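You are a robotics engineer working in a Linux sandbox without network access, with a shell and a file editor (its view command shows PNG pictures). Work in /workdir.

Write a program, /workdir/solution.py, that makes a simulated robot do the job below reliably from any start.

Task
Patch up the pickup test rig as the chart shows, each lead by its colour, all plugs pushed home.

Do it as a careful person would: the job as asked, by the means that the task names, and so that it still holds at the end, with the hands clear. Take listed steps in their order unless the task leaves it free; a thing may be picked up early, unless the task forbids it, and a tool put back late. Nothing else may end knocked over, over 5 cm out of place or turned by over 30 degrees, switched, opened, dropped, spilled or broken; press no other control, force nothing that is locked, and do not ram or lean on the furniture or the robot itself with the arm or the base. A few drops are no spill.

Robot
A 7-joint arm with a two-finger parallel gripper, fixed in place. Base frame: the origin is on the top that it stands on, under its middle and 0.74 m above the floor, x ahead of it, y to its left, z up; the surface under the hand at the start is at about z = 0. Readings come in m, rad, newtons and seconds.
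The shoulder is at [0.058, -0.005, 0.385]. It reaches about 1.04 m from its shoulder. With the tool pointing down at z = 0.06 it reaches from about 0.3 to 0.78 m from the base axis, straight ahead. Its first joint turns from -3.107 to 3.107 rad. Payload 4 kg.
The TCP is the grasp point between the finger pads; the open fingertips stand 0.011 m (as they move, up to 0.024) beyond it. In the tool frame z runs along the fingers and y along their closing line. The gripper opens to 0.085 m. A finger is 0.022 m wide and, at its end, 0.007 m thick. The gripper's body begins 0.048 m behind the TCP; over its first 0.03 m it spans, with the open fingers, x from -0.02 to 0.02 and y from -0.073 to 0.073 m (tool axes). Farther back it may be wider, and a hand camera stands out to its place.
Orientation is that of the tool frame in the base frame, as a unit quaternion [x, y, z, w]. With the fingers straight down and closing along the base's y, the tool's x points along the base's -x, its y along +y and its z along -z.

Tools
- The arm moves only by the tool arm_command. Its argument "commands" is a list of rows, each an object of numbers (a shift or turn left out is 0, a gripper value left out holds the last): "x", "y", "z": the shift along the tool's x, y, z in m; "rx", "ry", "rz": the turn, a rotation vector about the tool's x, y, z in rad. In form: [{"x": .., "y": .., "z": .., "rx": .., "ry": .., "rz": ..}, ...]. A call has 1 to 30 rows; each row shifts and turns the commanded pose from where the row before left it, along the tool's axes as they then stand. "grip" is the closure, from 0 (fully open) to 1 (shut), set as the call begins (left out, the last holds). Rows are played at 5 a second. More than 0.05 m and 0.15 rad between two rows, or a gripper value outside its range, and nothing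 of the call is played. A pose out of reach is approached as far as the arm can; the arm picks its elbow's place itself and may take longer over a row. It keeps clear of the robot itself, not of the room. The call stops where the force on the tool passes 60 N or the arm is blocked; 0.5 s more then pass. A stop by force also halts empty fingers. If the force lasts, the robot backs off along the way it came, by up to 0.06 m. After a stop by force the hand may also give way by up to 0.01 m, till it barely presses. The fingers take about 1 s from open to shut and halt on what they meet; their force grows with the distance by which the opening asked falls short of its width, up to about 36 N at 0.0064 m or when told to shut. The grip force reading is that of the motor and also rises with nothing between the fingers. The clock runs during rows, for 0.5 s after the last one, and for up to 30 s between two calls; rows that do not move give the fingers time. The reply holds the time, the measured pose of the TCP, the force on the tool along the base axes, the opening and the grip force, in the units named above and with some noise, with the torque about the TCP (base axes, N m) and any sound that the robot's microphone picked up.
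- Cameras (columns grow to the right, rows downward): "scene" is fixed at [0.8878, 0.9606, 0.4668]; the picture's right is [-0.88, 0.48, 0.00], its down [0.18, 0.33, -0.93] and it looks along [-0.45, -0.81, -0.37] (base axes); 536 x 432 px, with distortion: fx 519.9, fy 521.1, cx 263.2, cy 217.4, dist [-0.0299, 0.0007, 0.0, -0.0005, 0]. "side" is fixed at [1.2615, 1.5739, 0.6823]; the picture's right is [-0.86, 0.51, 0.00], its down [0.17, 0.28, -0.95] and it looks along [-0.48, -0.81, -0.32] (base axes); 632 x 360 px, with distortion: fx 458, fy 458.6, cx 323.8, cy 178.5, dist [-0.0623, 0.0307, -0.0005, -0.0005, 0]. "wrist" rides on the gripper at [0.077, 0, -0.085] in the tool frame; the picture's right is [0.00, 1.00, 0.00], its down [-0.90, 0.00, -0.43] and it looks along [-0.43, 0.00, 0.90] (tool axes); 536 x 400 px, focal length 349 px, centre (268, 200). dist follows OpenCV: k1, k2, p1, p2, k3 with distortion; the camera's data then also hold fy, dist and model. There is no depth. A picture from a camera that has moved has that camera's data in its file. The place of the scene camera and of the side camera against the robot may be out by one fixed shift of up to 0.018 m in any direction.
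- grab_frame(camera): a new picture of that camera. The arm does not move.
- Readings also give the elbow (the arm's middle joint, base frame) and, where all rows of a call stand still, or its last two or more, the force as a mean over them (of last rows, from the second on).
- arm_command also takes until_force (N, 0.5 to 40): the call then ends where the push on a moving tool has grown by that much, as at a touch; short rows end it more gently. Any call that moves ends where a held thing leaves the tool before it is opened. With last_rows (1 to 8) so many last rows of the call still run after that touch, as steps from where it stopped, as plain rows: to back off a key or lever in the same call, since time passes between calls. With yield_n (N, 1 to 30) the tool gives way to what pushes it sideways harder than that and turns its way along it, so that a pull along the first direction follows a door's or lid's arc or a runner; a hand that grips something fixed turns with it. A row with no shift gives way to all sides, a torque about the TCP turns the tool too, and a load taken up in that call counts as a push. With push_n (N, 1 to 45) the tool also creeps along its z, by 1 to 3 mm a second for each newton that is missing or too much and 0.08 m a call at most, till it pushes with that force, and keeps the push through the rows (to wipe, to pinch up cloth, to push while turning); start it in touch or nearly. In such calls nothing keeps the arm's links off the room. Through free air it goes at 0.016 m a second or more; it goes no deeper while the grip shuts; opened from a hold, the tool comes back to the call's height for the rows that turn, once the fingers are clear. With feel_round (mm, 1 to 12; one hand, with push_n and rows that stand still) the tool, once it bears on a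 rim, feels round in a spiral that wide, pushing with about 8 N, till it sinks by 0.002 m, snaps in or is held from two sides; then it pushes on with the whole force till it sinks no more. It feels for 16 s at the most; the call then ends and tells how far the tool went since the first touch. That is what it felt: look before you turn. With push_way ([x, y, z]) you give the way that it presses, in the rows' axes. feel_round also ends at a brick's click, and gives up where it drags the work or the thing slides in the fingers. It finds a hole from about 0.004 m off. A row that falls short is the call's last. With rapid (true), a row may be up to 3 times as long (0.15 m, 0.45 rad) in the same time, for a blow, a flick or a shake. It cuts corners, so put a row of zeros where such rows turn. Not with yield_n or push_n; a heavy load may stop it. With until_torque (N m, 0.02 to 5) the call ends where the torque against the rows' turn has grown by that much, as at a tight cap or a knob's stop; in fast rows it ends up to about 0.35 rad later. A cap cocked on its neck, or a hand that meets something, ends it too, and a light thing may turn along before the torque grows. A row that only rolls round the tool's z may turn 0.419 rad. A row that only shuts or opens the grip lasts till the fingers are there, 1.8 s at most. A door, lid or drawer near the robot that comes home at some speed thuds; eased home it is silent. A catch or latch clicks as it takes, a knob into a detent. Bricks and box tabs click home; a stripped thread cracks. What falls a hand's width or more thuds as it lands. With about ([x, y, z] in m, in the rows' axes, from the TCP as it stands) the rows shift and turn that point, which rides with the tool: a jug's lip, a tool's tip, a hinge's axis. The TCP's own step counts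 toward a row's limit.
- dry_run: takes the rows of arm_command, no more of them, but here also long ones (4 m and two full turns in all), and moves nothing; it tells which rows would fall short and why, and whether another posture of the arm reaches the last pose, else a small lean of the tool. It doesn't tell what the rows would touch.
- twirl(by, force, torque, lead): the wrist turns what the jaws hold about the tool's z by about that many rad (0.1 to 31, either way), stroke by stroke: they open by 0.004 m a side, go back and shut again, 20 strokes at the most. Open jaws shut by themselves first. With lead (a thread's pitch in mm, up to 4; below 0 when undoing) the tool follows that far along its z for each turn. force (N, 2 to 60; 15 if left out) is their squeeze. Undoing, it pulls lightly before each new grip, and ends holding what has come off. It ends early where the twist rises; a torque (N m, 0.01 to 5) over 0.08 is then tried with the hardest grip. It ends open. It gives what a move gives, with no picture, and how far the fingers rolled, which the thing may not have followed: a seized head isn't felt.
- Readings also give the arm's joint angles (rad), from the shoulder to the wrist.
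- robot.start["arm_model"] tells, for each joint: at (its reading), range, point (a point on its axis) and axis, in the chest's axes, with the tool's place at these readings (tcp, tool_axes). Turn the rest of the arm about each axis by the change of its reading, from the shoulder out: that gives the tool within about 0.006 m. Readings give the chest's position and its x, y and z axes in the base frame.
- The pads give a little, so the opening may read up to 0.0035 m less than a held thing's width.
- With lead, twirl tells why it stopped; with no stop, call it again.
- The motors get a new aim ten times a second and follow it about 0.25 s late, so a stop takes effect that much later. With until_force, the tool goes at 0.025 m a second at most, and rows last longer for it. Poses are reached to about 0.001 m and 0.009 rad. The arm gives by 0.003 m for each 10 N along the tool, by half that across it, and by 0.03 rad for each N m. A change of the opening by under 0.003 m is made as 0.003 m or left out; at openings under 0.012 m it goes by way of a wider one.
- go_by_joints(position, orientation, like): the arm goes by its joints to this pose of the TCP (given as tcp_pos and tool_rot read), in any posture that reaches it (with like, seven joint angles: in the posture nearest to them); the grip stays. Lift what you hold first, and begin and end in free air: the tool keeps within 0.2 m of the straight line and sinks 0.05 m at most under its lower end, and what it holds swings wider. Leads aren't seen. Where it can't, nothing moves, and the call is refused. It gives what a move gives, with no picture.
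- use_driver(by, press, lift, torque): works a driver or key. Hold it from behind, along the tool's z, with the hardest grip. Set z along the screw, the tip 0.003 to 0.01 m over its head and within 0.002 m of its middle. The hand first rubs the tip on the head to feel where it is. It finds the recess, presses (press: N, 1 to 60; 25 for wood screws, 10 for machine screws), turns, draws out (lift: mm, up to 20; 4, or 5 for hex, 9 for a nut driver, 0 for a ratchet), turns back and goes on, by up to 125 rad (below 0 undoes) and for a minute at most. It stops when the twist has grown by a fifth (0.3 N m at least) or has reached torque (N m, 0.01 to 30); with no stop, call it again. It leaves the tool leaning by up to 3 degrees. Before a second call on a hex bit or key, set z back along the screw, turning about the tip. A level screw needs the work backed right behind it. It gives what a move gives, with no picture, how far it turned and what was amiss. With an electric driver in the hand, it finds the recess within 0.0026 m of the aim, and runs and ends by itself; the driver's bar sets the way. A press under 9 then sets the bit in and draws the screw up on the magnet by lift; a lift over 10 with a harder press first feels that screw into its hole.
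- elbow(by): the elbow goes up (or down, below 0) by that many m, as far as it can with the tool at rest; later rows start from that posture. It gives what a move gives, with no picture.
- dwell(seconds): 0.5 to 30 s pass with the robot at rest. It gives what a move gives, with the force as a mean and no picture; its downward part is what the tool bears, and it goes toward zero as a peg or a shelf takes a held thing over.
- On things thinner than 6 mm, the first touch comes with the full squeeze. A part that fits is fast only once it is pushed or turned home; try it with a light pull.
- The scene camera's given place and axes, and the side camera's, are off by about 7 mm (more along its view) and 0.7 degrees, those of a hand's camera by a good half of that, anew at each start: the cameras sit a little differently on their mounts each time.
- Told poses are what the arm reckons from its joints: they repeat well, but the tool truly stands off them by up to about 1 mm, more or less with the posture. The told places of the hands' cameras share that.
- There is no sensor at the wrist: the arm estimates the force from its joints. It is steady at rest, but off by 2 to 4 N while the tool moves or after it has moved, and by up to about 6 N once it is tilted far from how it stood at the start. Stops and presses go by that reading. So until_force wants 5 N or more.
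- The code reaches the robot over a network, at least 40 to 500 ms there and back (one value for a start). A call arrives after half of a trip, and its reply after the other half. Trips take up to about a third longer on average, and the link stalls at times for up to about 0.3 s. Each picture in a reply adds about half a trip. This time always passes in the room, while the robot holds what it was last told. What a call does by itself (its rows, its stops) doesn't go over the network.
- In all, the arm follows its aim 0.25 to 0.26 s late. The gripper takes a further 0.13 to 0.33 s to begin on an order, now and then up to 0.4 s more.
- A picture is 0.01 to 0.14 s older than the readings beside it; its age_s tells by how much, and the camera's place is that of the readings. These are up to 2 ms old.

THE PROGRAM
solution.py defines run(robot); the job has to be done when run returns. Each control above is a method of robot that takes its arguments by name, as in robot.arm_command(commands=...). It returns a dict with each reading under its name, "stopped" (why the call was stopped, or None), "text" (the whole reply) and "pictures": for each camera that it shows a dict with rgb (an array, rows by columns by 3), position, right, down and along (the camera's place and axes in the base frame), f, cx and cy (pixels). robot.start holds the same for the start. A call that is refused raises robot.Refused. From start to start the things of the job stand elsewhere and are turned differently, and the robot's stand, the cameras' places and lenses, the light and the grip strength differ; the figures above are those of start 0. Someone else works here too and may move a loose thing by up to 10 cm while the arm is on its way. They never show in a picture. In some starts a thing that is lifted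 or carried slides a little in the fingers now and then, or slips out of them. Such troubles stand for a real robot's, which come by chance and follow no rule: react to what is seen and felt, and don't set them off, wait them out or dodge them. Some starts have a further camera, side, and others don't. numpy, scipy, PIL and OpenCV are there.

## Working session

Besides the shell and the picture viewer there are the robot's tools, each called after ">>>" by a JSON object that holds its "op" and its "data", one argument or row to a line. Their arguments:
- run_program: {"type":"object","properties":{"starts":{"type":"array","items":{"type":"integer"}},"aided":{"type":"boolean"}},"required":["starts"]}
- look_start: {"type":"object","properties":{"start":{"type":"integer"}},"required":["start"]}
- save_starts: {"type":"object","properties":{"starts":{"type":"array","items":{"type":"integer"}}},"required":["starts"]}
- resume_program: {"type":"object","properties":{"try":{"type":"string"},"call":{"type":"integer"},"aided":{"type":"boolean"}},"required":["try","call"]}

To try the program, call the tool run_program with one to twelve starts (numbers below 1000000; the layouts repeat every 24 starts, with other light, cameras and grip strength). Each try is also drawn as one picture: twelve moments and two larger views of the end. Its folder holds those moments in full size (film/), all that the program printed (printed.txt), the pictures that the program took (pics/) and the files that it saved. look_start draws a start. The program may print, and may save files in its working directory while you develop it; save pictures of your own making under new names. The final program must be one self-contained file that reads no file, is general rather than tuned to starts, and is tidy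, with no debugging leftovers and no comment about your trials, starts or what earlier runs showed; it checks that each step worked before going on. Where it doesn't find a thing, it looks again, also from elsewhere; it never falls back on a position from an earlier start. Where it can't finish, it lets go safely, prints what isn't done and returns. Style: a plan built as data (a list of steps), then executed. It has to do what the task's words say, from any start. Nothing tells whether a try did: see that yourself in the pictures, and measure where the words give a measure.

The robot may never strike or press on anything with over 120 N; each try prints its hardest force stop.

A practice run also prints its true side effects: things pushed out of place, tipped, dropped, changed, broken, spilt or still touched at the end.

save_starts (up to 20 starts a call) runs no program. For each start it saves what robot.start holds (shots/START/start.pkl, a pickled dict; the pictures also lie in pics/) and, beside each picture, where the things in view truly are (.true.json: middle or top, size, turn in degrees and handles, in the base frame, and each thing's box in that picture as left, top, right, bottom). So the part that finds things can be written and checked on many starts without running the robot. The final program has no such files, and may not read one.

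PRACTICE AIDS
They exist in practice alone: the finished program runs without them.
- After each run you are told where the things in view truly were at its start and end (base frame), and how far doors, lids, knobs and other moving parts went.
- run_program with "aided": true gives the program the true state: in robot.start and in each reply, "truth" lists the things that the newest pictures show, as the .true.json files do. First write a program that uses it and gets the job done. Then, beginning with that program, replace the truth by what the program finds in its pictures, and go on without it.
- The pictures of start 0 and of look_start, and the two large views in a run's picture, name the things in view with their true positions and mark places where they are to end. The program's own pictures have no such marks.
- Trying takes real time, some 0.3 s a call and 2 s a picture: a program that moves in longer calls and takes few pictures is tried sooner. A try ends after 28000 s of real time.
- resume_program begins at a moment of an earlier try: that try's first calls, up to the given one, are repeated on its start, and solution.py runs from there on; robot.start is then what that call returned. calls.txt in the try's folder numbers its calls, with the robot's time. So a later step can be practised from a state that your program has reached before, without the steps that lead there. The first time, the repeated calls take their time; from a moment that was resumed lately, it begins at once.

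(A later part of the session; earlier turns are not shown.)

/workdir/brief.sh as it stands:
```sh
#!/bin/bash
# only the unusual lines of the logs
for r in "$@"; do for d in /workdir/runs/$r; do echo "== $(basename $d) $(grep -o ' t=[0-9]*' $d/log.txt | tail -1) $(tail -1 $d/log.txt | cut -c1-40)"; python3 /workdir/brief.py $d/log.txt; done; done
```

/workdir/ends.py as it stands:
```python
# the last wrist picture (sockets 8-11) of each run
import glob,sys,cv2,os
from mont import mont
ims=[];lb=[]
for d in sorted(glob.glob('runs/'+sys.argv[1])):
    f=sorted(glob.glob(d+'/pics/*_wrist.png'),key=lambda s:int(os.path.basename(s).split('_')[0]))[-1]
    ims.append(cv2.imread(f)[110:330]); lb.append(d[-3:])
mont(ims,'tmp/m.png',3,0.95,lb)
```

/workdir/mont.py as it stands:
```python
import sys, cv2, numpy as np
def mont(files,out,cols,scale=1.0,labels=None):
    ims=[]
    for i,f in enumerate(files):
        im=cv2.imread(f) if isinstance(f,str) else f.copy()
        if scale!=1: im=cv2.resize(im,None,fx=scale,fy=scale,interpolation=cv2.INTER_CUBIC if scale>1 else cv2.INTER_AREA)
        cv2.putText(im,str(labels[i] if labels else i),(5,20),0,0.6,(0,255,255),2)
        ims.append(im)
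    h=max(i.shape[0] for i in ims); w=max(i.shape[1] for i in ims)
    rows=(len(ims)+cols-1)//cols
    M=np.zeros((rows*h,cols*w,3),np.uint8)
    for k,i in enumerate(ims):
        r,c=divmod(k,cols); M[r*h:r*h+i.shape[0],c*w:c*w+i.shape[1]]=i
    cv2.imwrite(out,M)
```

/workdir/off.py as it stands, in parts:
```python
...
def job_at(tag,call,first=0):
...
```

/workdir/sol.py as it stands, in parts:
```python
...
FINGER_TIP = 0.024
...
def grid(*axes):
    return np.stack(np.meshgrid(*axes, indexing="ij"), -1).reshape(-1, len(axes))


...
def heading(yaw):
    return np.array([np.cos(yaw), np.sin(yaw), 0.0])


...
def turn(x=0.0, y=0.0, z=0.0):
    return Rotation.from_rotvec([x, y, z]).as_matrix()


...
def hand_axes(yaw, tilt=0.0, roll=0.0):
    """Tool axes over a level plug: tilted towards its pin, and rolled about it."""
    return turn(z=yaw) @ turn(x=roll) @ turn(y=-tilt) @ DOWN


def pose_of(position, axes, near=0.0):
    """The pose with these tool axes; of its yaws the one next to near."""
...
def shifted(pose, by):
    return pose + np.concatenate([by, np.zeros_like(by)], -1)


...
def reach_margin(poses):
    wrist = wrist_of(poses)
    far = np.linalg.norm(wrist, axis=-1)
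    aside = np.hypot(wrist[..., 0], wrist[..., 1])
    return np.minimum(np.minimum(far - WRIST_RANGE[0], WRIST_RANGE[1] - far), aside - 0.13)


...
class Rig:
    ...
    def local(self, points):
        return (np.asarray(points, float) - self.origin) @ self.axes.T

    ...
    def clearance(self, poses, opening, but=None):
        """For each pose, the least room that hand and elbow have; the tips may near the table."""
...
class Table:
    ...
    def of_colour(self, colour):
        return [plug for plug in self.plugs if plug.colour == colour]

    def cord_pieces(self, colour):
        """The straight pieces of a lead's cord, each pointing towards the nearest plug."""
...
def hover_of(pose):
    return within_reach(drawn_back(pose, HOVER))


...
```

```bash
cd /workdir && cat > t45.py <<'E'
from off import *
from sol import *
j=job_at('025*147',415); table=j.table; colour='purple'
rig, room, options = table.rig, table.room(), []
parts = table.of_colour(colour) + table.cord_pieces(colour)[::2]
points = np.array([part.middle for part in parts]).reshape(-1, 3) * [1, 1, 0]
print(rig.local(points)[:,:2].round(2).tolist())
for L in (0.11,0.06):
  n=0;best=[]
  for yaw, lean, spin in grid(np.arange(12) * np.pi / 6, [0, 0.2, 0.4, 0.6], np.arange(4) * np.pi / 2):
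        axes, way = hand_axes(yaw, -lean) @ turn(z=spin), heading(yaw)
        edge = 0.007 if abs(np.sin(spin)) > 0.5 else 0.011
        tip = hand_axes(yaw, -lean) @ [-edge, 0, FINGER_TIP]
        poses, step = shifted(pose_of(-tip, axes), points - 0.012 * way), L * way
        usable = np.minimum(reach_margin(poses), reach_margin(shifted(poses, step))) > 0.005
        for p in poses[usable]:
            n+=1; best.append((rig.clearance([hover_of(p), p, shifted(p, step)], 0.0).round(3),rig.local(p[:3])[:2].round(2),(rig.axes@step)[:2].round(2),lean))
  best.sort(key=lambda b:-b[0].min()); print(L,n,sum(b[0].min()>0.008 for b in best)); 
  for b in best[:5]: print(b)
E
python3 t45.py
```

```text
[[0.39, -0.05], [0.33, -0.12], [0.35, -0.13], [0.36, -0.13], [0.37, -0.13], [0.38, -0.14], [0.39, -0.14], [0.41, -0.14], [0.42, -0.15], [0.42, -0.15], [0.43, -0.05], [0.43, -0.15], [0.44, -0.15], [0.44, -0.16], [0.45, -0.16], [0.45, -0.16], [0.46, -0.07], [0.46, -0.08], [0.47, -0.08], [0.47, -0.09], [0.48, -0.1], [0.48, -0.15], [0.49, -0.15], [0.49, -0.15], [0.49, -0.13], [0.49, -0.13]]
0.11 3032 0
(array([0.022, 0.008, 0.007]), array([ 0.5 , -0.13]), array([-0.11,  0.03]), np.float64(0.6))
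(array([0.017, 0.008, 0.004]), array([ 0.5 , -0.14]), array([-0.11,  0.03]), np.float64(0.6))
(array([0.006, 0.002, 0.012]), array([ 0.5 , -0.14]), array([-0.11,  0.03]), np.float64(0.4))
(array([ 0.003, -0.002,  0.   ]), array([ 0.34, -0.13]), array([0.11, 0.03]), np.float64(0.2))
(array([ 0.006, -0.003, -0.003]), array([ 0.49, -0.15]), array([-0.11,  0.03]), np.float64(0.6))
0.06 3244 1
(array([0.015, 0.009, 0.012]), array([ 0.34, -0.13]), array([0.06, 0.02]), np.float64(0.4))
(array([0.025, 0.008, 0.009]), array([ 0.5, -0.1]), array([-0.06, -0.02]), np.float64(0.0))
(array([0.017, 0.008, 0.012]), array([ 0.5 , -0.14]), array([-0.06,  0.02]), np.float64(0.6))
(array([0.022, 0.008, 0.012]), array([ 0.5 , -0.13]), array([-0.06,  0.02]), np.float64(0.6))
(array([0.015, 0.008, 0.016]), array([ 0.46, -0.11]), array([0.06, 0.02]), np.float64(0.0))
```

```bash
cd /workdir && timeout 500 python3 mc.py 30 && awk 'length>100' sol.py; cp -r src src_v7
```

```text
Counter({'ok': 359, 'nograsp': 1})
shift, calls, behind [0.048 8.329 0.003] [ 0.25 15.    1.  ] time 0.3
```

>>> {"op": "run_program", "data": {
  "starts": [147,171,195,158,162,172,175,181,186,187,191,173]
}}

```text
start 147: the program ran to its end; ended at 872 s after 370 calls; force stops 0; side effects: none; picture: runs/026_start147/film.png
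truly, at the start (base frame, m): white patch lead middle [0.459, 0.524, 0.003]; white plug middle [0.396, 0.451, 0.006], turned 174.0 degrees; white plug middle [0.43, 0.432, 0.006], turned -156.0 degrees; red patch lead middle [0.066, 0.167, 0.003]; red plug middle [0.115, 0.25, 0.006], turned -118.0 degrees; red plug middle [0.145, 0.223, 0.006], turned 156.0 degrees; yellow patch lead middle [0.636, 0.43, 0.003]; yellow plug middle [0.539, 0.424, 0.006], turned 156.0 degrees; yellow plug middle [0.55, 0.386, 0.006], turned 135.0 degrees; blue patch lead middle [0.17, 0.093, 0.003]; blue plug middle [0.203, 0.185, 0.006], turned 166.0 degrees; blue plug middle [0.237, 0.164, 0.006], turned -42.0 degrees; green patch lead middle [0.76, 0.446, 0.003]; green plug middle [0.704, 0.367, 0.006], turned -180.0 degrees; green plug middle [0.741, 0.351, 0.006], turned -150.0 degrees; purple patch lead middle [0.235, -0.201, 0.003]
truly, at the end (base frame, m): white patch lead middle [0.495, 0.359, 0.021]; white plug middle [0.578, 0.317, 0.042], turned -126.0 degrees; white plug middle [0.528, 0.266, 0.042], turned -129.0 degrees; red patch lead middle [0.455, 0.319, 0.023]; red plug middle [0.553, 0.291, 0.042], turned -135.0 degrees; red plug middle [0.477, 0.215, 0.042], turned -149.0 degrees; yellow patch lead middle [0.388, 0.227, 0.018]; yellow plug middle [0.502, 0.24, 0.042], turned -133.0 degrees; yellow plug middle [0.375, 0.113, 0.042], turned -129.0 degrees; blue patch lead middle [0.339, 0.183, 0.02]; blue plug middle [0.349, 0.088, 0.042], turned 51.0 degrees; blue plug middle [0.451, 0.19, 0.042], turned 51.0 degrees; green patch lead middle [0.315, 0.167, 0.021]; green plug middle [0.426, 0.164, 0.042], turned -128.0 degrees; green plug middle [0.324,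 0.062, 0.042], turned -131.0 degrees; purple patch lead middle [0.291, 0.148, 0.02]
All leads are plugged in.

start 171: the program ran to its end; ended at 834 s after 376 calls; force stops 0; side effects: none; picture: runs/026_start171/film.png
truly, at the start (base frame, m): white patch lead middle [0.459, 0.524, 0.003]; white plug middle [0.396, 0.451, 0.006], turned 174.0 degrees; white plug middle [0.43, 0.432, 0.006], turned -156.0 degrees; red patch lead middle [0.066, 0.167, 0.003]; red plug middle [0.115, 0.25, 0.006], turned -118.0 degrees; red plug middle [0.145, 0.223, 0.006], turned 156.0 degrees; yellow patch lead middle [0.636, 0.43, 0.003]; yellow plug middle [0.539, 0.424, 0.006], turned 156.0 degrees; yellow plug middle [0.55, 0.386, 0.006], turned 135.0 degrees; blue patch lead middle [0.17, 0.093, 0.003]; blue plug middle [0.203, 0.185, 0.006], turned 166.0 degrees; blue plug middle [0.237, 0.164, 0.006], turned -42.0 degrees; green patch lead middle [0.76, 0.446, 0.003]; green plug middle [0.704, 0.367, 0.006], turned -180.0 degrees; green plug middle [0.741, 0.351, 0.006], turned -150.0 degrees; purple patch lead middle [0.235, -0.201, 0.003]
truly, at the end (base frame, m): white patch lead middle [0.491, 0.357, 0.02]; white plug middle [0.527, 0.266, 0.042], turned 46.0 degrees; white plug middle [0.578, 0.317, 0.042], turned -133.0 degrees; red patch lead middle [0.447, 0.31, 0.024]; red plug middle [0.477, 0.215, 0.042], turned 49.0 degrees; red plug middle [0.553, 0.291, 0.042], turned 46.0 degrees; yellow patch lead middle [0.388, 0.227, 0.018]; yellow plug middle [0.502, 0.24, 0.042], turned 44.0 degrees; yellow plug middle [0.375, 0.113, 0.042], turned -123.0 degrees; blue patch lead middle [0.34, 0.182, 0.02]; blue plug middle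 [0.349, 0.088, 0.042], turned 48.0 degrees; blue plug middle [0.451, 0.189, 0.042], turned 76.0 degrees; green patch lead middle [0.314, 0.166, 0.021]; green plug middle [0.426, 0.164, 0.042], turned 33.0 degrees; green plug middle [0.324, 0.062, 0.042], turned -132.0 degrees; purple patch lead middle [0.29, 0.148, 0.02]
All leads are plugged in.

start 195: the program ran to its end; ended at 903 s after 378 calls; force stops 0; side effects: none; picture: runs/026_start195/film.png
truly, at the start (base frame, m): white patch lead middle [0.459, 0.524, 0.003]; white plug middle [0.396, 0.451, 0.006], turned 174.0 degrees; white plug middle [0.43, 0.432, 0.006], turned -156.0 degrees; red patch lead middle [0.066, 0.167, 0.003]; red plug middle [0.115, 0.25, 0.006], turned -118.0 degrees; red plug middle [0.145, 0.223, 0.006], turned 156.0 degrees; yellow patch lead middle [0.636, 0.43, 0.003]; yellow plug middle [0.539, 0.424, 0.006], turned 156.0 degrees; yellow plug middle [0.55, 0.386, 0.006], turned 135.0 degrees; blue patch lead middle [0.17, 0.093, 0.003]; blue plug middle [0.203, 0.185, 0.006], turned 166.0 degrees; blue plug middle [0.237, 0.164, 0.006], turned -42.0 degrees; green patch lead middle [0.76, 0.446, 0.003]; green plug middle [0.704, 0.367, 0.006], turned -180.0 degrees; green plug middle [0.741, 0.351, 0.006], turned -150.0 degrees; purple patch lead middle [0.235, -0.201, 0.003]
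truly, at the end (base frame, m): white patch lead middle [0.491, 0.357, 0.02]; white plug middle [0.528, 0.266, 0.042], turned 39.0 degrees; white plug middle [0.578, 0.317, 0.042], turned -124.0 degrees; red patch lead middle [0.453, 0.317, 0.024]; red plug middle [0.477, 0.215, 0.042], turned 41.0 degrees; red plug middle [0.553, 0.291, 0.042], turned -128.0 degrees; yellow patch lead middle [0.389, 0.227, 0.017]; yellow plug middle [0.502, 0.24, 0.042], turned 37.0 degrees; yellow plug middle [0.375, 0.113, 0.042], turned -82.0 degrees; blue patch lead middle [0.339, 0.183, 0.021]; blue plug middle [0.349, 0.088, 0.042], turned 50.0 degrees; blue plug middle [0.451, 0.189, 0.042], turned 57.0 degrees; green patch lead middle [0.315, 0.167, 0.022]; green plug middle [0.426, 0.164, 0.042], turned 25.0 degrees; green plug middle [0.324, 0.062, 0.042], turned -133.0 degrees; purple patch lead middle [0.291, 0.148, 0.02]
All leads are plugged in.

start 158: the program ran to its end; ended at 1102 s after 450 calls; force stops 0; side effects: none; picture: runs/026_start158/film.png
truly, at the start (base frame, m): white patch lead middle [0.153, 0.207, 0.003]; white plug middle [0.153, 0.11, 0.006], turned -145.0 degrees; white plug middle [0.192, 0.118, 0.006], turned -115.0 degrees; red patch lead middle [0.201, -0.324, 0.004]; red plug middle [0.201, -0.228, 0.005], turned 10.0 degrees; yellow patch lead middle [0.255, 0.28, 0.003]; yellow plug middle [0.211, 0.194, 0.006], turned -54.0 degrees; yellow plug middle [0.248, 0.183, 0.006], turned -174.0 degrees; blue patch lead middle [0.241, -0.363, 0.003]; blue plug middle [0.244, -0.266, 0.006], turned 83.0 degrees; blue plug middle [0.282, -0.275, 0.006], turned -20.0 degrees; green patch lead middle [0.279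, 0.346, 0.004]; green plug middle [0.256, 0.25, 0.005], turned 174.0 degrees; green plug middle [0.295, 0.252, 0.005], turned 179.0 degrees; purple patch lead middle [0.365, -0.419, 0.003]; purple plug middle [0.306, -0.343, 0.006], turned -73.0 degrees
truly, at the end (base frame, m): white patch lead middle [0.276, 0.143, 0.017]; white plug middle [0.335, 0.111, 0.042], turned -85.0 degrees; white plug middle [0.335, 0.183, 0.042], turned 88.0 degrees; red patch lead middle [0.247, 0.095, 0.025]; red plug middle [0.335, 0.147, 0.042], turned -91.0 degrees; red plug middle [0.335, 0.039, 0.042], turned 90.0 degrees; yellow patch lead middle [0.258, -0.017, 0.029]; yellow plug middle [0.335, 0.075, 0.042], turned -75.0 degrees; yellow plug middle [0.335, -0.105, 0.042], turned -18.0 degrees; blue patch lead middle [0.251, -0.071, 0.019]; blue plug middle [0.335, 0.003, 0.042], turned 93.0 degrees; blue plug middle [0.335, -0.141, 0.042], turned -98.0 degrees; green patch lead middle [0.267, -0.091, 0.019]; green plug middle [0.335, -0.033, 0.042], turned 88.0 degrees; green plug middle [0.335, -0.177, 0.042], turned -85.0 degrees; purple patch lead middle [0.266, -0.127, 0.023]
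plug_in white 2 - the plug has turned too far in the fingers
All leads are plugged in.

start 162: the program ran to its end; ended at 922 s after 393 calls; force stops 0; side effects: none; picture: runs/026_start162/film.png
truly, at the start (base frame, m): white patch lead middle [0.169, 0.157, 0.003]; white plug middle [0.155, 0.061, 0.006], turned -153.0 degrees; white plug middle [0.195, 0.064, 0.006], turned -123.0 degrees; red patch lead middle [0.121, -0.386, 0.003]; red plug middle [0.159, -0.298, 0.006], turned -111.0 degrees; red plug middle [0.192, -0.321, 0.006], turned 163.0 degrees; yellow patch lead middle [0.261, 0.264, 0.003]; yellow plug middle [0.251, 0.168, 0.006], turned -123.0 degrees; yellow plug middle [0.291, 0.172, 0.006], turned -144.0 degrees; blue patch lead middle [0.266, -0.504, 0.003]; blue plug middle [0.23, -0.414, 0.006], turned -152.0 degrees; blue plug middle [0.269, -0.407, 0.006], turned -1.0 degrees; green patch lead middle [0.428, 0.283, 0.003]; green plug middle [0.395, 0.192, 0.006], turned -165.0 degrees; green plug middle [0.434, 0.186, 0.006], turned -135.0 degrees; purple patch lead middle [0.381, -0.516, 0.003]
truly, at the end (base frame, m): white patch lead middle [0.245, 0.053, 0.021]; white plug middle [0.335, 0.011, 0.042], turned -33.0 degrees; white plug middle [0.335, 0.083, 0.042], turned -89.0 degrees; red patch lead middle [0.259, -0.013, 0.032]; red plug middle [0.335, 0.047, 0.042], turned 92.0 degrees; red plug middle [0.335, -0.061, 0.042], turned 88.0 degrees; yellow patch lead middle [0.257, -0.117, 0.02]; yellow plug middle [0.335, -0.205, 0.042], turned -84.0 degrees; yellow plug middle [0.335, -0.025, 0.042], turned 77.0 degrees; blue patch lead middle [0.299, -0.174, 0.02]; blue plug middle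 [0.335, -0.241, 0.042], turned 102.0 degrees; blue plug middle [0.335, -0.097, 0.042], turned -94.0 degrees; green patch lead middle [0.25, -0.204, 0.02]; green plug middle [0.335, -0.277, 0.042], turned -82.0 degrees; green plug middle [0.335, -0.133, 0.042], turned -84.0 degrees; purple patch lead middle [0.25, -0.241, 0.021]
All leads are plugged in.

start 172: the program ran to its end; ended at 1595 s after 634 calls; force stops 1, the hardest at 68 N; side effects: none; picture: runs/026_start172/film.png
truly, at the start (base frame, m): white patch lead middle [0.136, 0.272, 0.003]; white plug middle [0.161, 0.179, 0.006], turned -130.0 degrees; white plug middle [0.197, 0.197, 0.006], turned -100.0 degrees; red patch lead middle [0.258, -0.203, 0.002]; red plug middle [0.272, -0.131, 0.006], turned -3.0 degrees; red plug middle [0.312, -0.126, 0.006], turned -165.0 degrees; yellow patch lead middle [0.243, 0.369, 0.004]; yellow plug middle [0.212, 0.278, 0.005], turned -7.0 degrees; yellow plug middle [0.251, 0.272, 0.005], turned -6.0 degrees; blue patch lead middle [0.232, -0.354, 0.003]; blue plug middle [0.22, -0.256, 0.006], turned -178.0 degrees; blue plug middle [0.25, -0.263, 0.006], turned 39.0 degrees; green patch lead middle [0.294, 0.393, 0.003]; green plug middle [0.333, 0.305, 0.006], turned -122.0 degrees; green plug middle [0.366, 0.328, 0.006], turned -86.0 degrees; purple patch lead middle [0.285, -0.321, 0.004]
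truly, at the end (base frame, m): white patch lead middle [0.245, 0.204, 0.02]; white plug middle [0.335, 0.161, 0.042], turned 86.0 degrees; white plug middle [0.335, 0.233, 0.042], turned 88.0 degrees; red patch lead middle [0.258, 0.166, 0.024]; red plug middle [0.335, 0.197, 0.042], turned 99.0 degrees; red plug middle [0.335, 0.089, 0.042], turned -90.0 degrees; yellow patch lead middle [0.287, 0.043, 0.049]; yellow plug middle [0.335, 0.125, 0.042], turned 89.0 degrees; yellow plug middle [0.335, -0.055, 0.042], turned 89.0 degrees; blue patch lead middle [0.29, 0.021, 0.027]; blue plug middle [0.335, -0.091, 0.042], turned -94.0 degrees; blue plug middle [0.335, 0.054, 0.042], turned 88.0 degrees; green patch lead middle [0.288, -0.066, 0.038]; green plug middle [0.335, 0.017, 0.042], turned 83.0 degrees; green plug middle [0.335, -0.127, 0.042], turned -81.0 degrees; purple patch lead middle [0.251, -0.09, 0.018]
plug_in red 2 - the arm was stopped: the force on the tool passed its limit at 68 N (the readings are from after the stop); the commanded pose is now the measured one
All leads are plugged in.

start 175: the program ran to its end; ended at 1003 s after 452 calls; force stops 0; side effects: none; picture: runs/026_start175/film.png
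truly, at the start (base frame, m): white patch lead middle [0.194, 0.149, 0.003]; white plug middle [0.159, 0.059, 0.006], turned -143.0 degrees; white plug middle [0.198, 0.052, 0.006], turned -128.0 degrees; red patch lead middle [0.149, -0.392, 0.003]; red plug middle [0.167, -0.297, 0.006], turned -160.0 degrees; yellow patch lead middle [0.259, 0.123, 0.003]; yellow plug middle [0.27, 0.026, 0.006], turned -83.0 degrees; yellow plug middle [0.308, 0.039, 0.006], turned -129.0 degrees; blue patch lead middle [0.266, -0.365, 0.003]; blue plug middle [0.243, -0.271, 0.006], turned -160.0 degrees; blue plug middle [0.283, -0.27, 0.006], turned -9.0 degrees; green patch lead middle [0.273, 0.238, 0.003]; green plug middle [0.26, 0.142, 0.006], turned 139.0 degrees; green plug middle [0.3, 0.145, 0.006], turned -79.0 degrees; purple patch lead middle [0.378, -0.52, 0.003]; purple plug middle [0.341, -0.431, 0.006], turned -92.0 degrees
truly, at the end (base frame, m): white patch lead middle [0.255, 0.073, 0.021]; white plug middle [0.335, 0.011, 0.042], turned 92.0 degrees; white plug middle [0.335, 0.083, 0.042], turned -89.0 degrees; red patch lead middle [0.253, -0.008, 0.03]; red plug middle [0.335, 0.047, 0.042], turned 91.0 degrees; red plug middle [0.335, -0.061, 0.042], turned 86.0 degrees; yellow patch lead middle [0.256, -0.117, 0.022]; yellow plug middle [0.335, -0.205, 0.042], turned -90.0 degrees; yellow plug middle [0.335, -0.025, 0.042], turned -90.0 degrees; blue patch lead middle [0.262, -0.157, 0.019]; blue plug middle [0.335, -0.241, 0.042], turned -94.0 degrees; blue plug middle [0.335, -0.097, 0.042], turned -93.0 degrees; green patch lead middle [0.264, -0.193, 0.019]; green plug middle [0.335, -0.133, 0.042], turned 86.0 degrees; green plug middle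 [0.335, -0.277, 0.042], turned 89.0 degrees; purple patch lead middle [0.261, -0.228, 0.023]
plug_in green 1 - the plug has turned too far in the fingers
All leads are plugged in.

start 181: the program ran to its end; ended at 937 s after 411 calls; force stops 0; side effects: none; picture: runs/026_start181/film.png
truly, at the start (base frame, m): white patch lead middle [0.21, 0.244, 0.003]; white plug middle [0.139, 0.179, 0.006], turned 154.0 degrees; white plug middle [0.171, 0.156, 0.006], turned -48.0 degrees; red patch lead middle [0.177, -0.364, 0.003]; red plug middle [0.134, -0.277, 0.006], turned -61.0 degrees; red plug middle [0.173, -0.268, 0.006], turned -147.0 degrees; yellow patch lead middle [0.262, 0.272, 0.004]; yellow plug middle [0.242, 0.173, 0.006], turned 176.0 degrees; yellow plug middle [0.287, 0.18, 0.005], turned -179.0 degrees; blue patch lead middle [0.25, -0.335, 0.003]; blue plug middle [0.225, -0.241, 0.006], turned -159.0 degrees; blue plug middle [0.265, -0.239, 0.006], turned -7.0 degrees; green patch lead middle [0.426, 0.369, 0.003]; green plug middle [0.393, 0.278, 0.006], turned -165.0 degrees; green plug middle [0.433, 0.273, 0.006], turned -135.0 degrees; purple patch lead middle [0.415, -0.421, 0.003]
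truly, at the end (base frame, m): white patch lead middle [0.256, 0.155, 0.029]; white plug middle [0.335, 0.183, 0.042], turned -90.0 degrees; white plug middle [0.335, 0.111, 0.042], turned -90.0 degrees; red patch lead middle [0.279, 0.077, 0.019]; red plug middle [0.335, 0.039, 0.042], turned 90.0 degrees; red plug middle [0.335, 0.147, 0.042], turned 89.0 degrees; yellow patch lead middle [0.282, -0.012, 0.018]; yellow plug middle [0.335, -0.105, 0.042], turned 85.0 degrees; yellow plug middle [0.335, 0.075, 0.042], turned 86.0 degrees; blue patch lead middle [0.276, -0.063, 0.024]; blue plug middle [0.335, -0.141, 0.042], turned 121.0 degrees; blue plug middle [0.335, 0.003, 0.042], turned -92.0 degrees; green patch lead middle [0.25, -0.104, 0.021]; green plug middle [0.335, -0.177, 0.042], turned 87.0 degrees; green plug middle [0.335, -0.033, 0.042], turned -92.0 degrees; purple patch lead middle [0.26, -0.129, 0.02]
All leads are plugged in.

start 186: the program ran to its end; ended at 871 s after 396 calls; force stops 0; side effects: none; picture: runs/026_start186/film.png
truly, at the start (base frame, m): white patch lead middle [0.169, 0.157, 0.003]; white plug middle [0.195, 0.064, 0.006], turned -123.0 degrees; red patch lead middle [0.121, -0.386, 0.003]; red plug middle [0.192, -0.321, 0.006], turned 163.0 degrees; yellow patch lead middle [0.261, 0.264, 0.003]; yellow plug middle [0.251, 0.168, 0.006], turned -123.0 degrees; yellow plug middle [0.291, 0.172, 0.006], turned -144.0 degrees; blue patch lead middle [0.266, -0.504, 0.003]; blue plug middle [0.23, -0.414, 0.006], turned -152.0 degrees; blue plug middle [0.269, -0.407, 0.006], turned -1.0 degrees; green patch lead middle [0.428, 0.283, 0.003]; green plug middle [0.395, 0.192, 0.006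], turned -165.0 degrees; green plug middle [0.434, 0.186, 0.006], turned -135.0 degrees; purple patch lead middle [0.381, -0.516, 0.003]; purple plug middle [0.357, -0.422, 0.006], turned -100.0 degrees; patch chart middle [0.587, -0.162, 0.183], turned -88.0 degrees
truly, at the end (base frame, m): white patch lead middle [0.245, 0.051, 0.021]; white plug middle [0.335, 0.011, 0.042], turned -84.0 degrees; white plug middle [0.335, 0.083, 0.042], turned -89.0 degrees; red patch lead middle [0.26, 0.004, 0.03]; red plug middle [0.335, 0.047, 0.042], turned 91.0 degrees; red plug middle [0.335, -0.061, 0.042], turned -92.0 degrees; yellow patch lead middle [0.301, -0.113, 0.031]; yellow plug middle [0.335, -0.025, 0.042], turned 92.0 degrees; yellow plug middle [0.335, -0.205, 0.042], turned -80.0 degrees; blue patch lead middle [0.25, -0.169, 0.02]; blue plug middle [0.335, -0.097, 0.042], turned -92.0 degrees; blue plug middle [0.335, -0.241, 0.042], turned 97.0 degrees; green patch lead middle [0.251, -0.206, 0.02]; green plug middle [0.335, -0.277, 0.042], turned -85.0 degrees; green plug middle [0.335, -0.133, 0.042], turned 88.0 degrees; purple patch lead middle [0.259, -0.23, 0.024]
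All leads are plugged in.

start 187: the program ran to its end; ended at 1167 s after 522 calls; force stops 0; side effects: none; picture: runs/026_start187/film.png
truly, at the start (base frame, m): white patch lead middle [0.253, 0.259, 0.009]; white plug middle [0.267, 0.166, 0.005], turned -164.0 degrees; white plug middle [0.306, 0.176, 0.006], turned -164.0 degrees; red patch lead middle [0.332, -0.203, 0.002]; red plug middle [0.278, -0.127, 0.006], turned -12.0 degrees; red plug middle [0.312, -0.106, 0.006], turned -143.0 degrees; yellow patch lead middle [0.302, 0.344, 0.003]; yellow plug middle [0.231, 0.277, 0.006], turned 156.0 degrees; yellow plug middle [0.264, 0.254, 0.006], turned 168.0 degrees; blue patch lead middle [0.185, -0.224, 0.003]; blue plug middle [0.215, -0.132, 0.006], turned -17.0 degrees; green patch lead middle [0.446, 0.447, 0.003]; green plug middle [0.412, 0.357, 0.006], turned -166.0 degrees; green plug middle [0.451, 0.35, 0.006], turned -136.0 degrees
truly, at the end (base frame, m): white patch lead middle [0.252, 0.207, 0.021]; white plug middle [0.335, 0.161, 0.042], turned 91.0 degrees; white plug middle [0.335, 0.233, 0.042], turned -90.0 degrees; red patch lead middle [0.247, 0.151, 0.021]; red plug middle [0.335, 0.197, 0.042], turned -92.0 degrees; red plug middle [0.335, 0.089, 0.042], turned -107.0 degrees; yellow patch lead middle [0.268, 0.035, 0.027]; yellow plug middle [0.335, 0.125, 0.042], turned -89.0 degrees; yellow plug middle [0.335, -0.055, 0.042], turned 87.0 degrees; blue patch lead middle [0.268, -0.013, 0.028]; blue plug middle [0.335, 0.053, 0.042], turned 92.0 degrees; blue plug middle [0.335, -0.091, 0.042], turned -92.0 degrees; green patch lead middle [0.25, -0.055, 0.023]; green plug middle [0.335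, -0.127, 0.042], turned 145.0 degrees; green plug middle [0.335, 0.017, 0.042], turned -84.0 degrees; purple patch lead middle [0.3, -0.083, 0.029]
All leads are plugged in.

start 191: the program ran to its end; ended at 856 s after 377 calls; force stops 0; side effects: none; picture: runs/026_start191/film.png
truly, at the start (base frame, m): white patch lead middle [0.313, -0.048, 0.002]; white plug middle [0.272, -0.093, 0.006], turned 114.0 degrees; white plug middle [0.283, -0.131, 0.006], turned -87.0 degrees; red patch lead middle [-0.001, -0.357, 0.003]; yellow patch lead middle [0.381, 0.068, 0.003]; yellow plug middle [0.331, -0.015, 0.006], turned 165.0 degrees; yellow plug middle [0.369, -0.028, 0.006], turned -113.0 degrees; blue patch lead middle [-0.025, -0.416, 0.004]; blue plug middle [0.045, -0.349, 0.006], turned -53.0 degrees; blue plug middle [0.067, -0.382, 0.005], turned -59.0 degrees; green patch lead middle [0.531, 0.046, 0.003]; green plug middle [0.456, -0.015, 0.006], turned 164.0 degrees; green plug middle [0.487, -0.04, 0.006], turned -166.0 degrees; purple patch lead middle [-0.05, -0.52, 0.003]; purple plug middle [0.0, -0.438, 0.006], turned -58.0 degrees; purple plug middle [0.029, -0.465, 0.006], turned -166.0 degrees
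truly, at the end (base frame, m): white patch lead middle [0.295, -0.104, 0.021]; white plug middle [0.366, -0.108, 0.042], turned -137.0 degrees; white plug middle [0.315, -0.158, 0.042], turned -137.0 degrees; red patch lead middle [0.238, -0.109, 0.023]; red plug middle [0.341, -0.133, 0.042], turned -133.0 degrees; red plug middle [0.264, -0.209, 0.042], turned -173.0 degrees; yellow patch lead middle [0.194, -0.224, 0.016]; yellow plug middle [0.29, -0.184, 0.042], turned 40.0 degrees; yellow plug middle [0.163, -0.311, 0.042], turned 40.0 degrees; blue patch lead middle [0.15, -0.225, 0.021]; blue plug middle [0.137, -0.337, 0.042], turned -139.0 degrees; blue plug middle [0.239, -0.235, 0.042], turned -136.0 degrees; green patch lead middle [0.103, -0.251, 0.021]; green plug middle [0.112, -0.362, 0.042], turned -134.0 degrees; green plug middle [0.214, -0.26, 0.042], turned -137.0 degrees; purple patch lead middle [0.094, -0.276, 0.02]
All leads are plugged in.

start 173: the program ran to its end; ended at 933 s after 389 calls; force stops 0; side effects: none; picture: runs/026_start173/film.png
truly, at the start (base frame, m): white patch lead middle [0.74, -0.312, 0.003]; white plug middle [0.741, -0.216, 0.006], turned 39.0 degrees; white plug middle [0.702, -0.223, 0.006], turned 175.0 degrees; red patch lead middle [0.253, 0.186, 0.003]; red plug middle [0.312, 0.11, 0.006], turned 118.0 degrees; red plug middle [0.276, 0.093, 0.006], turned 42.0 degrees; yellow patch lead middle [0.657, -0.256, 0.002]; yellow plug middle [0.581, -0.191, 0.006], turned 82.0 degrees; yellow plug middle [0.571, -0.229, 0.006], turned -168.0 degrees; blue patch lead middle [0.292, 0.058, 0.004]; blue plug middle [0.39, 0.071, 0.006], turned 85.0 degrees; blue plug middle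 [0.384, 0.031, 0.006], turned -133.0 degrees; green patch lead middle [0.58, -0.61, 0.003]; green plug middle [0.527, -0.53, 0.006], turned 69.0 degrees; green plug middle [0.499, -0.558, 0.006], turned 99.0 degrees; purple patch lead middle [0.27, 0.013, 0.003]
truly, at the end (base frame, m): white patch lead middle [0.569, -0.279, 0.02]; white plug middle [0.478, -0.315, 0.042], turned -46.0 degrees; white plug middle [0.529, -0.366, 0.042], turned -44.0 degrees; red patch lead middle [0.529, -0.241, 0.022]; red plug middle [0.504, -0.341, 0.042], turned 130.0 degrees; red plug middle [0.427, -0.265, 0.042], turned 133.0 degrees; yellow patch lead middle [0.444, -0.19, 0.02]; yellow plug middle [0.453, -0.29, 0.042], turned -66.0 degrees; yellow plug middle [0.325, -0.163, 0.042], turned -47.0 degrees; blue patch lead middle [0.41, -0.128, 0.019]; blue plug middle [0.402, -0.239, 0.042], turned -39.0 degrees; blue plug middle [0.3, -0.137, 0.042], turned 133.0 degrees; green patch lead middle [0.371, -0.096, 0.034]; green plug middle [0.274, -0.112, 0.042], turned -45.0 degrees; green plug middle [0.376, -0.214, 0.042], turned -43.0 degrees; purple patch lead middle [0.362, -0.078, 0.024]
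All leads are plugged in.
```

```bash
cd /workdir; ./brief.sh '026*' | cut -c1-170; python3 ends.py '026*' | tail -1
```

```text
== 026_start147  t=872 END real 1348
  #185 (red, 1): = close_in  G(red at [0.1803, 0.2888, 0.0055] yaw 1.62 tilt -0.17 lean [-0.12  0.12] op 0.026 hold 0.74 cost 1.63 tip [0.0276 0.     0.0156]) INDIRECT
  #189 (red, 1): > put_down ()
  #257 (green, 1): = close_in  G(green at [-0.3253, -0.0411, 0.0055] yaw -1.21 tilt -0.17 lean [ 0.15 -0.07] op 0.026 hold 0.60 cost 1.38 tip [-0.0365  0.      0.014 ])
  #308 (purple, 1): = close_in  G(purple at [0.3217, -0.0855, 0.0055] yaw 1.70 tilt 0.35 lean [ 0.28 -0.22] op 0.026 hold 0.39 cost 2.13 tip [-0.0291  0.      0.0328])
== 026_start158  t=1102 END real 1598
  #161 (white, 1): = close_in  G(white at [-0.1334, 0.1549, 0.0055] yaw -1.39 tilt 0.17 lean [-0.2   0.13] op 0.026 hold 0.15 cost 3.33 tip [0.0276 0.     0.0282]) INDIRE
  #165 (white, 1): > put_down ()
  #211 (white, 2): = close_in  G(white at [-0.3296, 0.2404, 0.0055] yaw 1.87 tilt 0.00 lean [ 0. -0.] op 0.026 hold 1.00 cost 1.00 tip [0.028  0.     0.0185]) INDIRECT
  #215 (white, 2): > put_down ()
  #238 (white, 2): ! plug_in the plug has turned too far in the fingers
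  #238 (white, 2): > put_down ()
  #296 (red, 1): = correct d=[-0.5 -0.  -4. ] tip=[-33.5   0.6  15.3] tilt 0.022 -> -0.087
== 026_start162  t=922 END real 1450
== 026_start171  t=834 END real 1339
  #68 (blue, 2): = correct d=[-0.2  0.  -2.8] tip=[-32.8   0.3  16.9] tilt 0.022 -> -0.056
  #182 (red, 1): = close_in  G(red at [0.1799, 0.2504, 0.0055] yaw 1.60 tilt -0.17 lean [-0.12  0.12] op 0.026 hold 0.74 cost 1.91 tip [0.0276 0.     0.0156]) INDIRECT
  #186 (red, 1): > put_down ()
  #196 (red, 1): touch gap 0.0025
  #255 (green, 1): = close_in  G(green at [-0.3251, -0.0414, 0.0055] yaw -1.22 tilt -0.17 lean [ 0.15 -0.07] op 0.026 hold 0.60 cost 1.34 tip [-0.0365  0.      0.014 ])
  #314 (purple, 1): = close_in  G(purple at [0.3208, -0.0851, 0.0055] yaw 1.69 tilt 0.35 lean [ 0.27 -0.22] op 0.026 hold 0.39 cost 2.08 tip [-0.0291  0.      0.0328])
== 026_start172  t=1595 END real 2054
  #21 locate_rig (): #21 REFUSED go_by_joints it found no way there; nothing moved [0.216 0.033 0.41 ] [-0.37 -0.39 -0.33  2.11 -0.13  1.4  -3.04]
  #23 locate_rig (): #23 REFUSED go_by_joints it found no way there; nothing moved [0.216 0.033 0.41 ] [-0.37 -0.39 -0.33  2.11 -0.13  1.4  -3.04]
  #29 locate_rig (): #29 REFUSED go_by_joints it found no way there; nothing moved [0.216 0.033 0.41 ] [-0.37 -0.39 -0.33  2.11 -0.13  1.4  -3.04]
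  #31 locate_rig (): #31 REFUSED go_by_joints it found no way there; nothing moved [0.216 0.033 0.41 ] [-0.37 -0.39 -0.33  2.11 -0.13  1.4  -3.04]
  #34 locate_rig (): #34 REFUSED go_by_joints it found no way there; nothing moved [0.216 0.033 0.41 ] [-0.37 -0.39 -0.33  2.11 -0.13  1.4  -3.04]
  #40 locate_rig (): #40 REFUSED go_by_joints it found no way there; nothing moved [0.216 0.033 0.41 ] [-0.37 -0.39 -0.33  2.11 -0.13  1.4  -3.04]
  #42 locate_rig (): #42 REFUSED go_by_joints it found no way there; nothing moved [0.216 0.033 0.44 ] [-0.37 -0.4  -0.31  2.02 -0.12  1.5  -3.04]
  #45 locate_rig (): #45 REFUSED go_by_joints it found no way there; nothing moved [0.216 0.033 0.44 ] [-0.37 -0.4  -0.31  2.02 -0.12  1.5  -3.04]
  #52 locate_rig (): #52 REFUSED go_by_joints it found no way there; nothing moved [0.216 0.033 0.44 ] [-0.37 -0.4  -0.31  2.02 -0.12  1.5  -3.04]
  #58 locate_rig (): #58 REFUSED go_by_joints it found no way there; nothing moved [0.216 0.033 0.41 ] [-0.37 -0.39 -0.33  2.11 -0.13  1.4  -3.04]
  #266 (red, 2): #266 REFUSED go_by_joints it found no way there; nothing moved [ 0.177 -0.187  0.384] [-1.27 -0.18 -0.2   2.08 -0.04  1.23  3.04]
  #271 (red, 2): #271 REFUSED go_by_joints it found no way there; nothing moved [ 0.177 -0.187  0.384] [-1.27 -0.18 -0.2   2.08 -0.04  1.23  3.04]
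  #278 (red, 2): #278 REFUSED go_by_joints it found no way there; nothing moved [ 0.177 -0.187  0.384] [-1.27 -0.18 -0.2   2.08 -0.04  1.23  3.04]
  #290 (red, 2): search took 10 views
  #317 (red, 2): search took 20 views
  #343 (red, 2): search took 30 views
  #351 (red, 2): search took 32 views
  #354 (red, 2): = close_in  G(red at [0.0051, 0.1295, 0.0055] yaw -0.83 tilt -0.44 lean [0.32 0.3 ] op 0.026 hold 0.38 cost 1.48 tip [-0.0253  0.      0.0112]) INDIRECT
  #358 (red, 2): > put_down ()
  #360 (red, 2): stop); the commanded pose is n pop
  #361 (red, 2): ! plug_in the arm was stopped: the force on the tool passed its limit at 68 N (the readings are from after the stop); the commanded pose is now the measu
  #371 (red, 2): = close_in  G(red at [-0.0898, 0.1479, 0.0055] yaw -1.26 tilt 0.17 lean [-0.21  0.1 ] op 0.026 hold 0.15 cost 2.79 tip [-0.0276  0.      0.0282]) INDIREC
  #375 (red, 2): > put_down ()
  #528 inspect (): = seat_in (_, 8) inf
  #530 inspect (): = seat_in (_, 8) inf
  #537 (yellow, 2): search took 3 views
  #546 (yellow, 2): search took 4 views
  #550 (yellow, 2): = close_in  G(yellow at [0.0876, 0.1326, 0.0055] yaw -1.55 tilt -0.52 lean [0.52 0.01] op 0.026 hold 0.35 cost 2.35 tip [-0.0356  0.      0.0036]) IND
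  #554 (yellow, 2): > put_down ()
  #612 retire (): #612 REFUSED go_by_joints it found no way there; nothing moved [0.297 0.035 0.3  ] [ 2.05  0.1   2.07  2.29 -0.12  0.91 -3.04]
  #617 retire (): #617 REFUSED go_by_joints it found no way there; nothing moved [0.297 0.035 0.3  ] [ 2.05  0.1   2.07  2.29 -0.12  0.91 -3.04]
  #621 retire (): #621 REFUSED go_by_joints it found no way there; nothing moved [0.297 0.035 0.3  ] [ 2.05  0.1   2.07  2.29 -0.12  0.91 -3.04]
  #627 retire (): #627 REFUSED go_by_joints it found no way there; nothing moved [0.297 0.035 0.3  ] [ 2.05  0.1   2.07  2.29 -0.12  0.91 -3.04]
  #633 retire (): #633 REFUSED go_by_joints it found no way there; nothing moved [0.297 0.035 0.3  ] [ 2.05  0.1   2.07  2.29 -0.12  0.91 -3.04]
== 026_start173  t=933 END real 1462
  #305 (green, 1): = close_in  G(green at [-0.25, 0.0014, 0.0055] yaw 1.82 tilt -0.09 lean [0.05 0.08] op 0.026 hold 0.90 cost 1.18 tip [0.0279 0.     0.017 ]) INDIRECT
  #309 (green, 1): > put_down ()
  #319 (green, 1): touch gap 0.0038
== 026_start175  t=1003 END real 1531
  #72 (blue, 2): = correct d=[-0.1 -0.1  3.3] tip=[-33.8  -0.1  21.3] tilt -0.002 -> 0.089
  #107 (green, 1): = correct d=[ 0.2  0.1 -5.8] tip=[-33.9  -0.1  12.8] tilt 0.012 -> -0.144
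  #107 (green, 1): ! plug_in the plug has turned too far in the fingers
  #107 (green, 1): > put_down ()
  #176 (yellow, 1): = close_in  G(yellow at [-0.1425, 0.0753, 0.0055] yaw -1.28 tilt 0.62 lean [-0.59 -0.18] op 0.026 hold 0.33 cost 2.19 tip [-0.0228  0.      0.0414]) I
  #180 (yellow, 1): > put_down ()
  #187 (yellow, 1): #187 REFUSED go_by_joints it found no way there; nothing moved [0.271 0.276 0.075] [1.96 1.05 0.7  2.27 0.07 0.1  1.28]
  #209 (yellow, 1): = correct d=[ 0.6 -0.1  3. ] tip=[-33.5  -0.1  21. ] tilt 0.000 -> 0.078
  #242 (yellow, 2): = correct d=[-0.8 -0.2  2.7] tip=[-37.5  -0.2  18.2] tilt -0.091 -> -0.021
  #260 (white, 1): = close_in  G(white at [-0.1688, 0.1456, 0.0055] yaw -1.79 tilt 0.52 lean [-0.51  0.11] op 0.026 hold 0.35 cost 2.13 tip [-0.0243  0.      0.0379]) IND
  #264 (white, 1): > put_down ()
  #287 (white, 1): = correct d=[-0.7 -0.1  6. ] tip=[-34.7  -0.1  24.3] tilt 0.000 -> 0.164
  #298 (white, 1): = pin_at (0) [0.0002, -0.0033, 0.0002]
  #302 (white, 1): = pin_at (0) [0.0023, -0.0116, -0.0019]
== 026_start181  t=937 END real 1440
  #97 (white, 1): = close_in  G(white at [-0.2723, 0.0984, 0.003] yaw -2.07 tilt 0.00 lean [ 0. -0.] op 0.026 hold 0.60 cost 1.60 tip [-0.028  0.     0.021]) INDIRECT COR
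  #101 (white, 1): > put_down ()
  #111 (white, 1): touch gap 0.0108
  #142 (white, 1): = correct d=[-1.1  0.  -2.8] tip=[-33.5  -0.5  15.7] tilt -0.008 -> -0.080
  #211 (red, 2): search took 3 views
== 026_start186  t=871 END real 1345
== 026_start187  t=1167 END real 1814
  #23 read_chart (): #23 REFUSED go_by_joints it found no way there; nothing moved [0.33  0.035 0.551] [-0.37 -0.4  -0.28  1.75 -0.15  1.38 -3.04]
  #25 read_chart (): #25 REFUSED go_by_joints it found no way there; nothing moved [0.292 0.034 0.504] [-0.36 -0.41 -0.28  1.86 -0.14  1.41 -3.04]
  #27 read_chart (): #27 REFUSED go_by_joints it found no way there; nothing moved [0.33  0.035 0.551] [-0.37 -0.4  -0.28  1.75 -0.15  1.38 -3.04]
  #29 read_chart (): #29 REFUSED go_by_joints it found no way there; nothing moved [0.273 0.034 0.496] [-0.36 -0.41 -0.28  1.87 -0.13  1.47 -3.04]
  #30 read_chart (): #30 REFUSED go_by_joints it found no way there; nothing moved [0.262 0.033 0.484] [-0.39 -0.36 -0.31  1.87 -0.13  1.52 -3.04]
  #35 read_chart (): #35 REFUSED go_by_joints it found no way there; nothing moved [0.388 0.039 0.571] [-0.8  -0.21 -0.68  1.5  -0.17  1.51 -3.04]
  #36 read_chart (): #36 REFUSED go_by_joints it found no way there; nothing moved [0.385 0.035 0.602] [-0.82 -0.19 -0.68  1.39 -0.16  1.6  -3.04]
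  #38 read_chart (): #38 REFUSED go_by_joints it found no way there; nothing moved [0.389 0.035 0.602] [-0.85 -0.19 -0.72  1.38 -0.16  1.6  -3.04]
  #39 read_chart (): #39 REFUSED go_by_joints it found no way there; nothing moved [0.39  0.035 0.612] [-0.64 -0.24 -0.51  1.44 -0.17  1.51 -3.04]
  #41 read_chart (): #41 REFUSED go_by_joints it found no way there; nothing moved [0.39  0.035 0.612] [-0.64 -0.24 -0.51  1.44 -0.17  1.51 -3.04]
  #43 read_chart (): #43 REFUSED go_by_joints it found no way there; nothing moved [0.388 0.034 0.612] [-0.63 -0.24 -0.5   1.44 -0.16  1.51 -3.04]
  #44 read_chart (): #44 REFUSED go_by_joints it found no way there; nothing moved [0.33  0.035 0.581] [-0.39 -0.39 -0.28  1.64 -0.15  1.47 -3.04]
  #46 read_chart (): #46 REFUSED go_by_joints it found no way there; nothing moved [0.33  0.035 0.581] [-0.39 -0.39 -0.28  1.64 -0.15  1.47 -3.04]
  #66 (yellow, 1): touch gap 0.0025
  #143 (white, 1): = pin_at (0) [0.0, -0.0005, 0.0007]
  #147 (white, 1): = pin_at (0) [0.0007, 0.0011, -0.0031]
  #151 (white, 1): = pin_at (0) [-0.0008, 0.0012, -0.0011]
  #155 (white, 1): = pin_at (0) [0.0004, -0.0081, 0.0009]
  #179 (white, 2): = pin_at (2) [0.0008, -0.0001, 0.0001]
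  #183 (white, 2): = pin_at (2) [0.0002, -0.0079, 0.0005]
  #194 (red, 1): = close_in  G(red at [0.1641, 0.0655, 0.0055] yaw 2.14 tilt -0.00 lean [ 0.04 -0.07] op 0.018 hold 0.60 cost 1.54 tip [-0.037   0.      0.0198])
  #249 (blue, 1): = close_in  G(blue at [0.17, 0.1304, 0.0055] yaw 1.47 tilt 0.26 lean [ 0.26 -0.03] op 0.026 hold 0.52 cost 1.32 tip [-0.03    0.      0.0292])
  #291 (blue, 2): = pin_at (5) [0.0006, -0.0003, 0.0006]
  #296 (blue, 2): = pin_at (5) [0.0009, 0.0015, -0.0015]
  #300 (blue, 2): = pin_at (5) [0.0002, -0.008, 0.0007]
  #312 (purple, 1): = close_in  G(purple at [0.339, -0.0939, 0.003] yaw 1.91 tilt 0.00 lean [ 0. -0.] op 0.026 hold 0.60 cost 2.03 tip [-0.028  0.     0.021]) INDIRECT CO
  #316 (purple, 1): > put_down ()
  #355 (purple, 1): = pin_at (11) [0.0, -0.0008, 0.0002]
  #359 (purple, 1): = pin_at (11) [-0.0007, 0.0006, -0.0026]
  #363 (purple, 1): = pin_at (11) [0.0003, -0.0088, 0.0004]
  #383 (purple, 2): #383 REFUSED go_by_joints it found no way there; nothing moved [ 0.213 -0.172  0.136] [-0.58  0.51  0.25  2.46 -0.22  0.3  -0.16]
  #385 (purple, 2): #385 REFUSED go_by_joints it found no way there; nothing moved [ 0.195 -0.129  0.14 ] [-0.81  0.5  -0.02  2.48 -0.02  0.36 -0.39]
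  #443 (green, 2): = close_in  G(green at [0.2732, 0.3017, 0.0055] yaw -2.82 tilt -0.09 lean [ 0.1  -0.06] op 0.026 hold 0.46 cost 1.32 tip [-0.0369  0.      0.0177])
  #473 inspect (): = seat_in (_, 9) 0.0057
  #475 inspect (): = seat_in (_, 9) 0.0056
  #475 inspect (): > take_at_socket (9, 0.0056)
  #486 inspect (): SHOULDER PUSH
  #486 inspect (): = correct d=[-4.6 -0.1  1. ] tip=[-39.9  -0.1  12.9] tilt 0.088 -> 0.135
  #498 retire (): #498 REFUSED go_by_joints it found no way there; nothing moved [0.296 0.036 0.3  ] [ 2.05  0.11  2.07  2.29 -0.12  0.91 -3.04]
  #504 retire (): #504 REFUSED go_by_joints it found no way there; nothing moved [0.296 0.036 0.3  ] [ 2.05  0.11  2.07  2.29 -0.12  0.91 -3.04]
  #509 retire (): #509 REFUSED go_by_joints it found no way there; nothing moved [0.296 0.036 0.3  ] [ 2.05  0.11  2.07  2.29 -0.12  0.91 -3.04]
  #515 retire (): #515 REFUSED go_by_joints it found no way there; nothing moved [0.296 0.036 0.3  ] [ 2.05  0.11  2.07  2.29 -0.12  0.91 -3.04]
  #521 retire (): #521 REFUSED go_by_joints it found no way there; nothing moved [0.296 0.036 0.3  ] [ 2.05  0.11  2.07  2.29 -0.12  0.91 -3.04]
== 026_start191  t=856 END real 1404
  #128 (white, 2): = correct d=[ 0.   0.1 -3.7] tip=[-33.7   0.1  14.6] tilt 0.001 -> -0.100
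  #185 (red, 2): #185 REFUSED go_by_joints it found no way there; nothing moved [0.301 0.008 0.134] [-0.23  0.54 -0.27  2.41  0.28  0.32  0.22]
  #186 (red, 2): #186 REFUSED go_by_joints it found no way there; nothing moved [ 0.247 -0.008  0.14 ] [-0.24  0.53 -0.29  2.48  0.41  0.4   0.06]
== 026_start195  t=903 END real 1361
  #192 (red, 1): = close_in  G(red at [0.1765, 0.2515, 0.0055] yaw 1.60 tilt -0.17 lean [-0.12  0.12] op 0.026 hold 0.74 cost 1.73 tip [0.0276 0.     0.0156]) INDIRECT
  #196 (red, 1): > put_down ()
  #221 (red, 1): = correct d=[ 0.9 -0.3 -2.7] tip=[-33.2  -0.3  16.2] tilt -0.002 -> -0.078
  #266 (green, 1): = close_in  G(green at [-0.3256, -0.0414, 0.0055] yaw -1.16 tilt -0.17 lean [ 0.16 -0.06] op 0.026 hold 0.60 cost 1.41 tip [-0.0365  0.      0.014 ])
  #317 (purple, 1): = close_in  G(purple at [0.321, -0.0858, 0.0055] yaw 1.68 tilt 0.35 lean [ 0.27 -0.22] op 0.026 hold 0.39 cost 2.07 tip [-0.0291  0.      0.0328])
```

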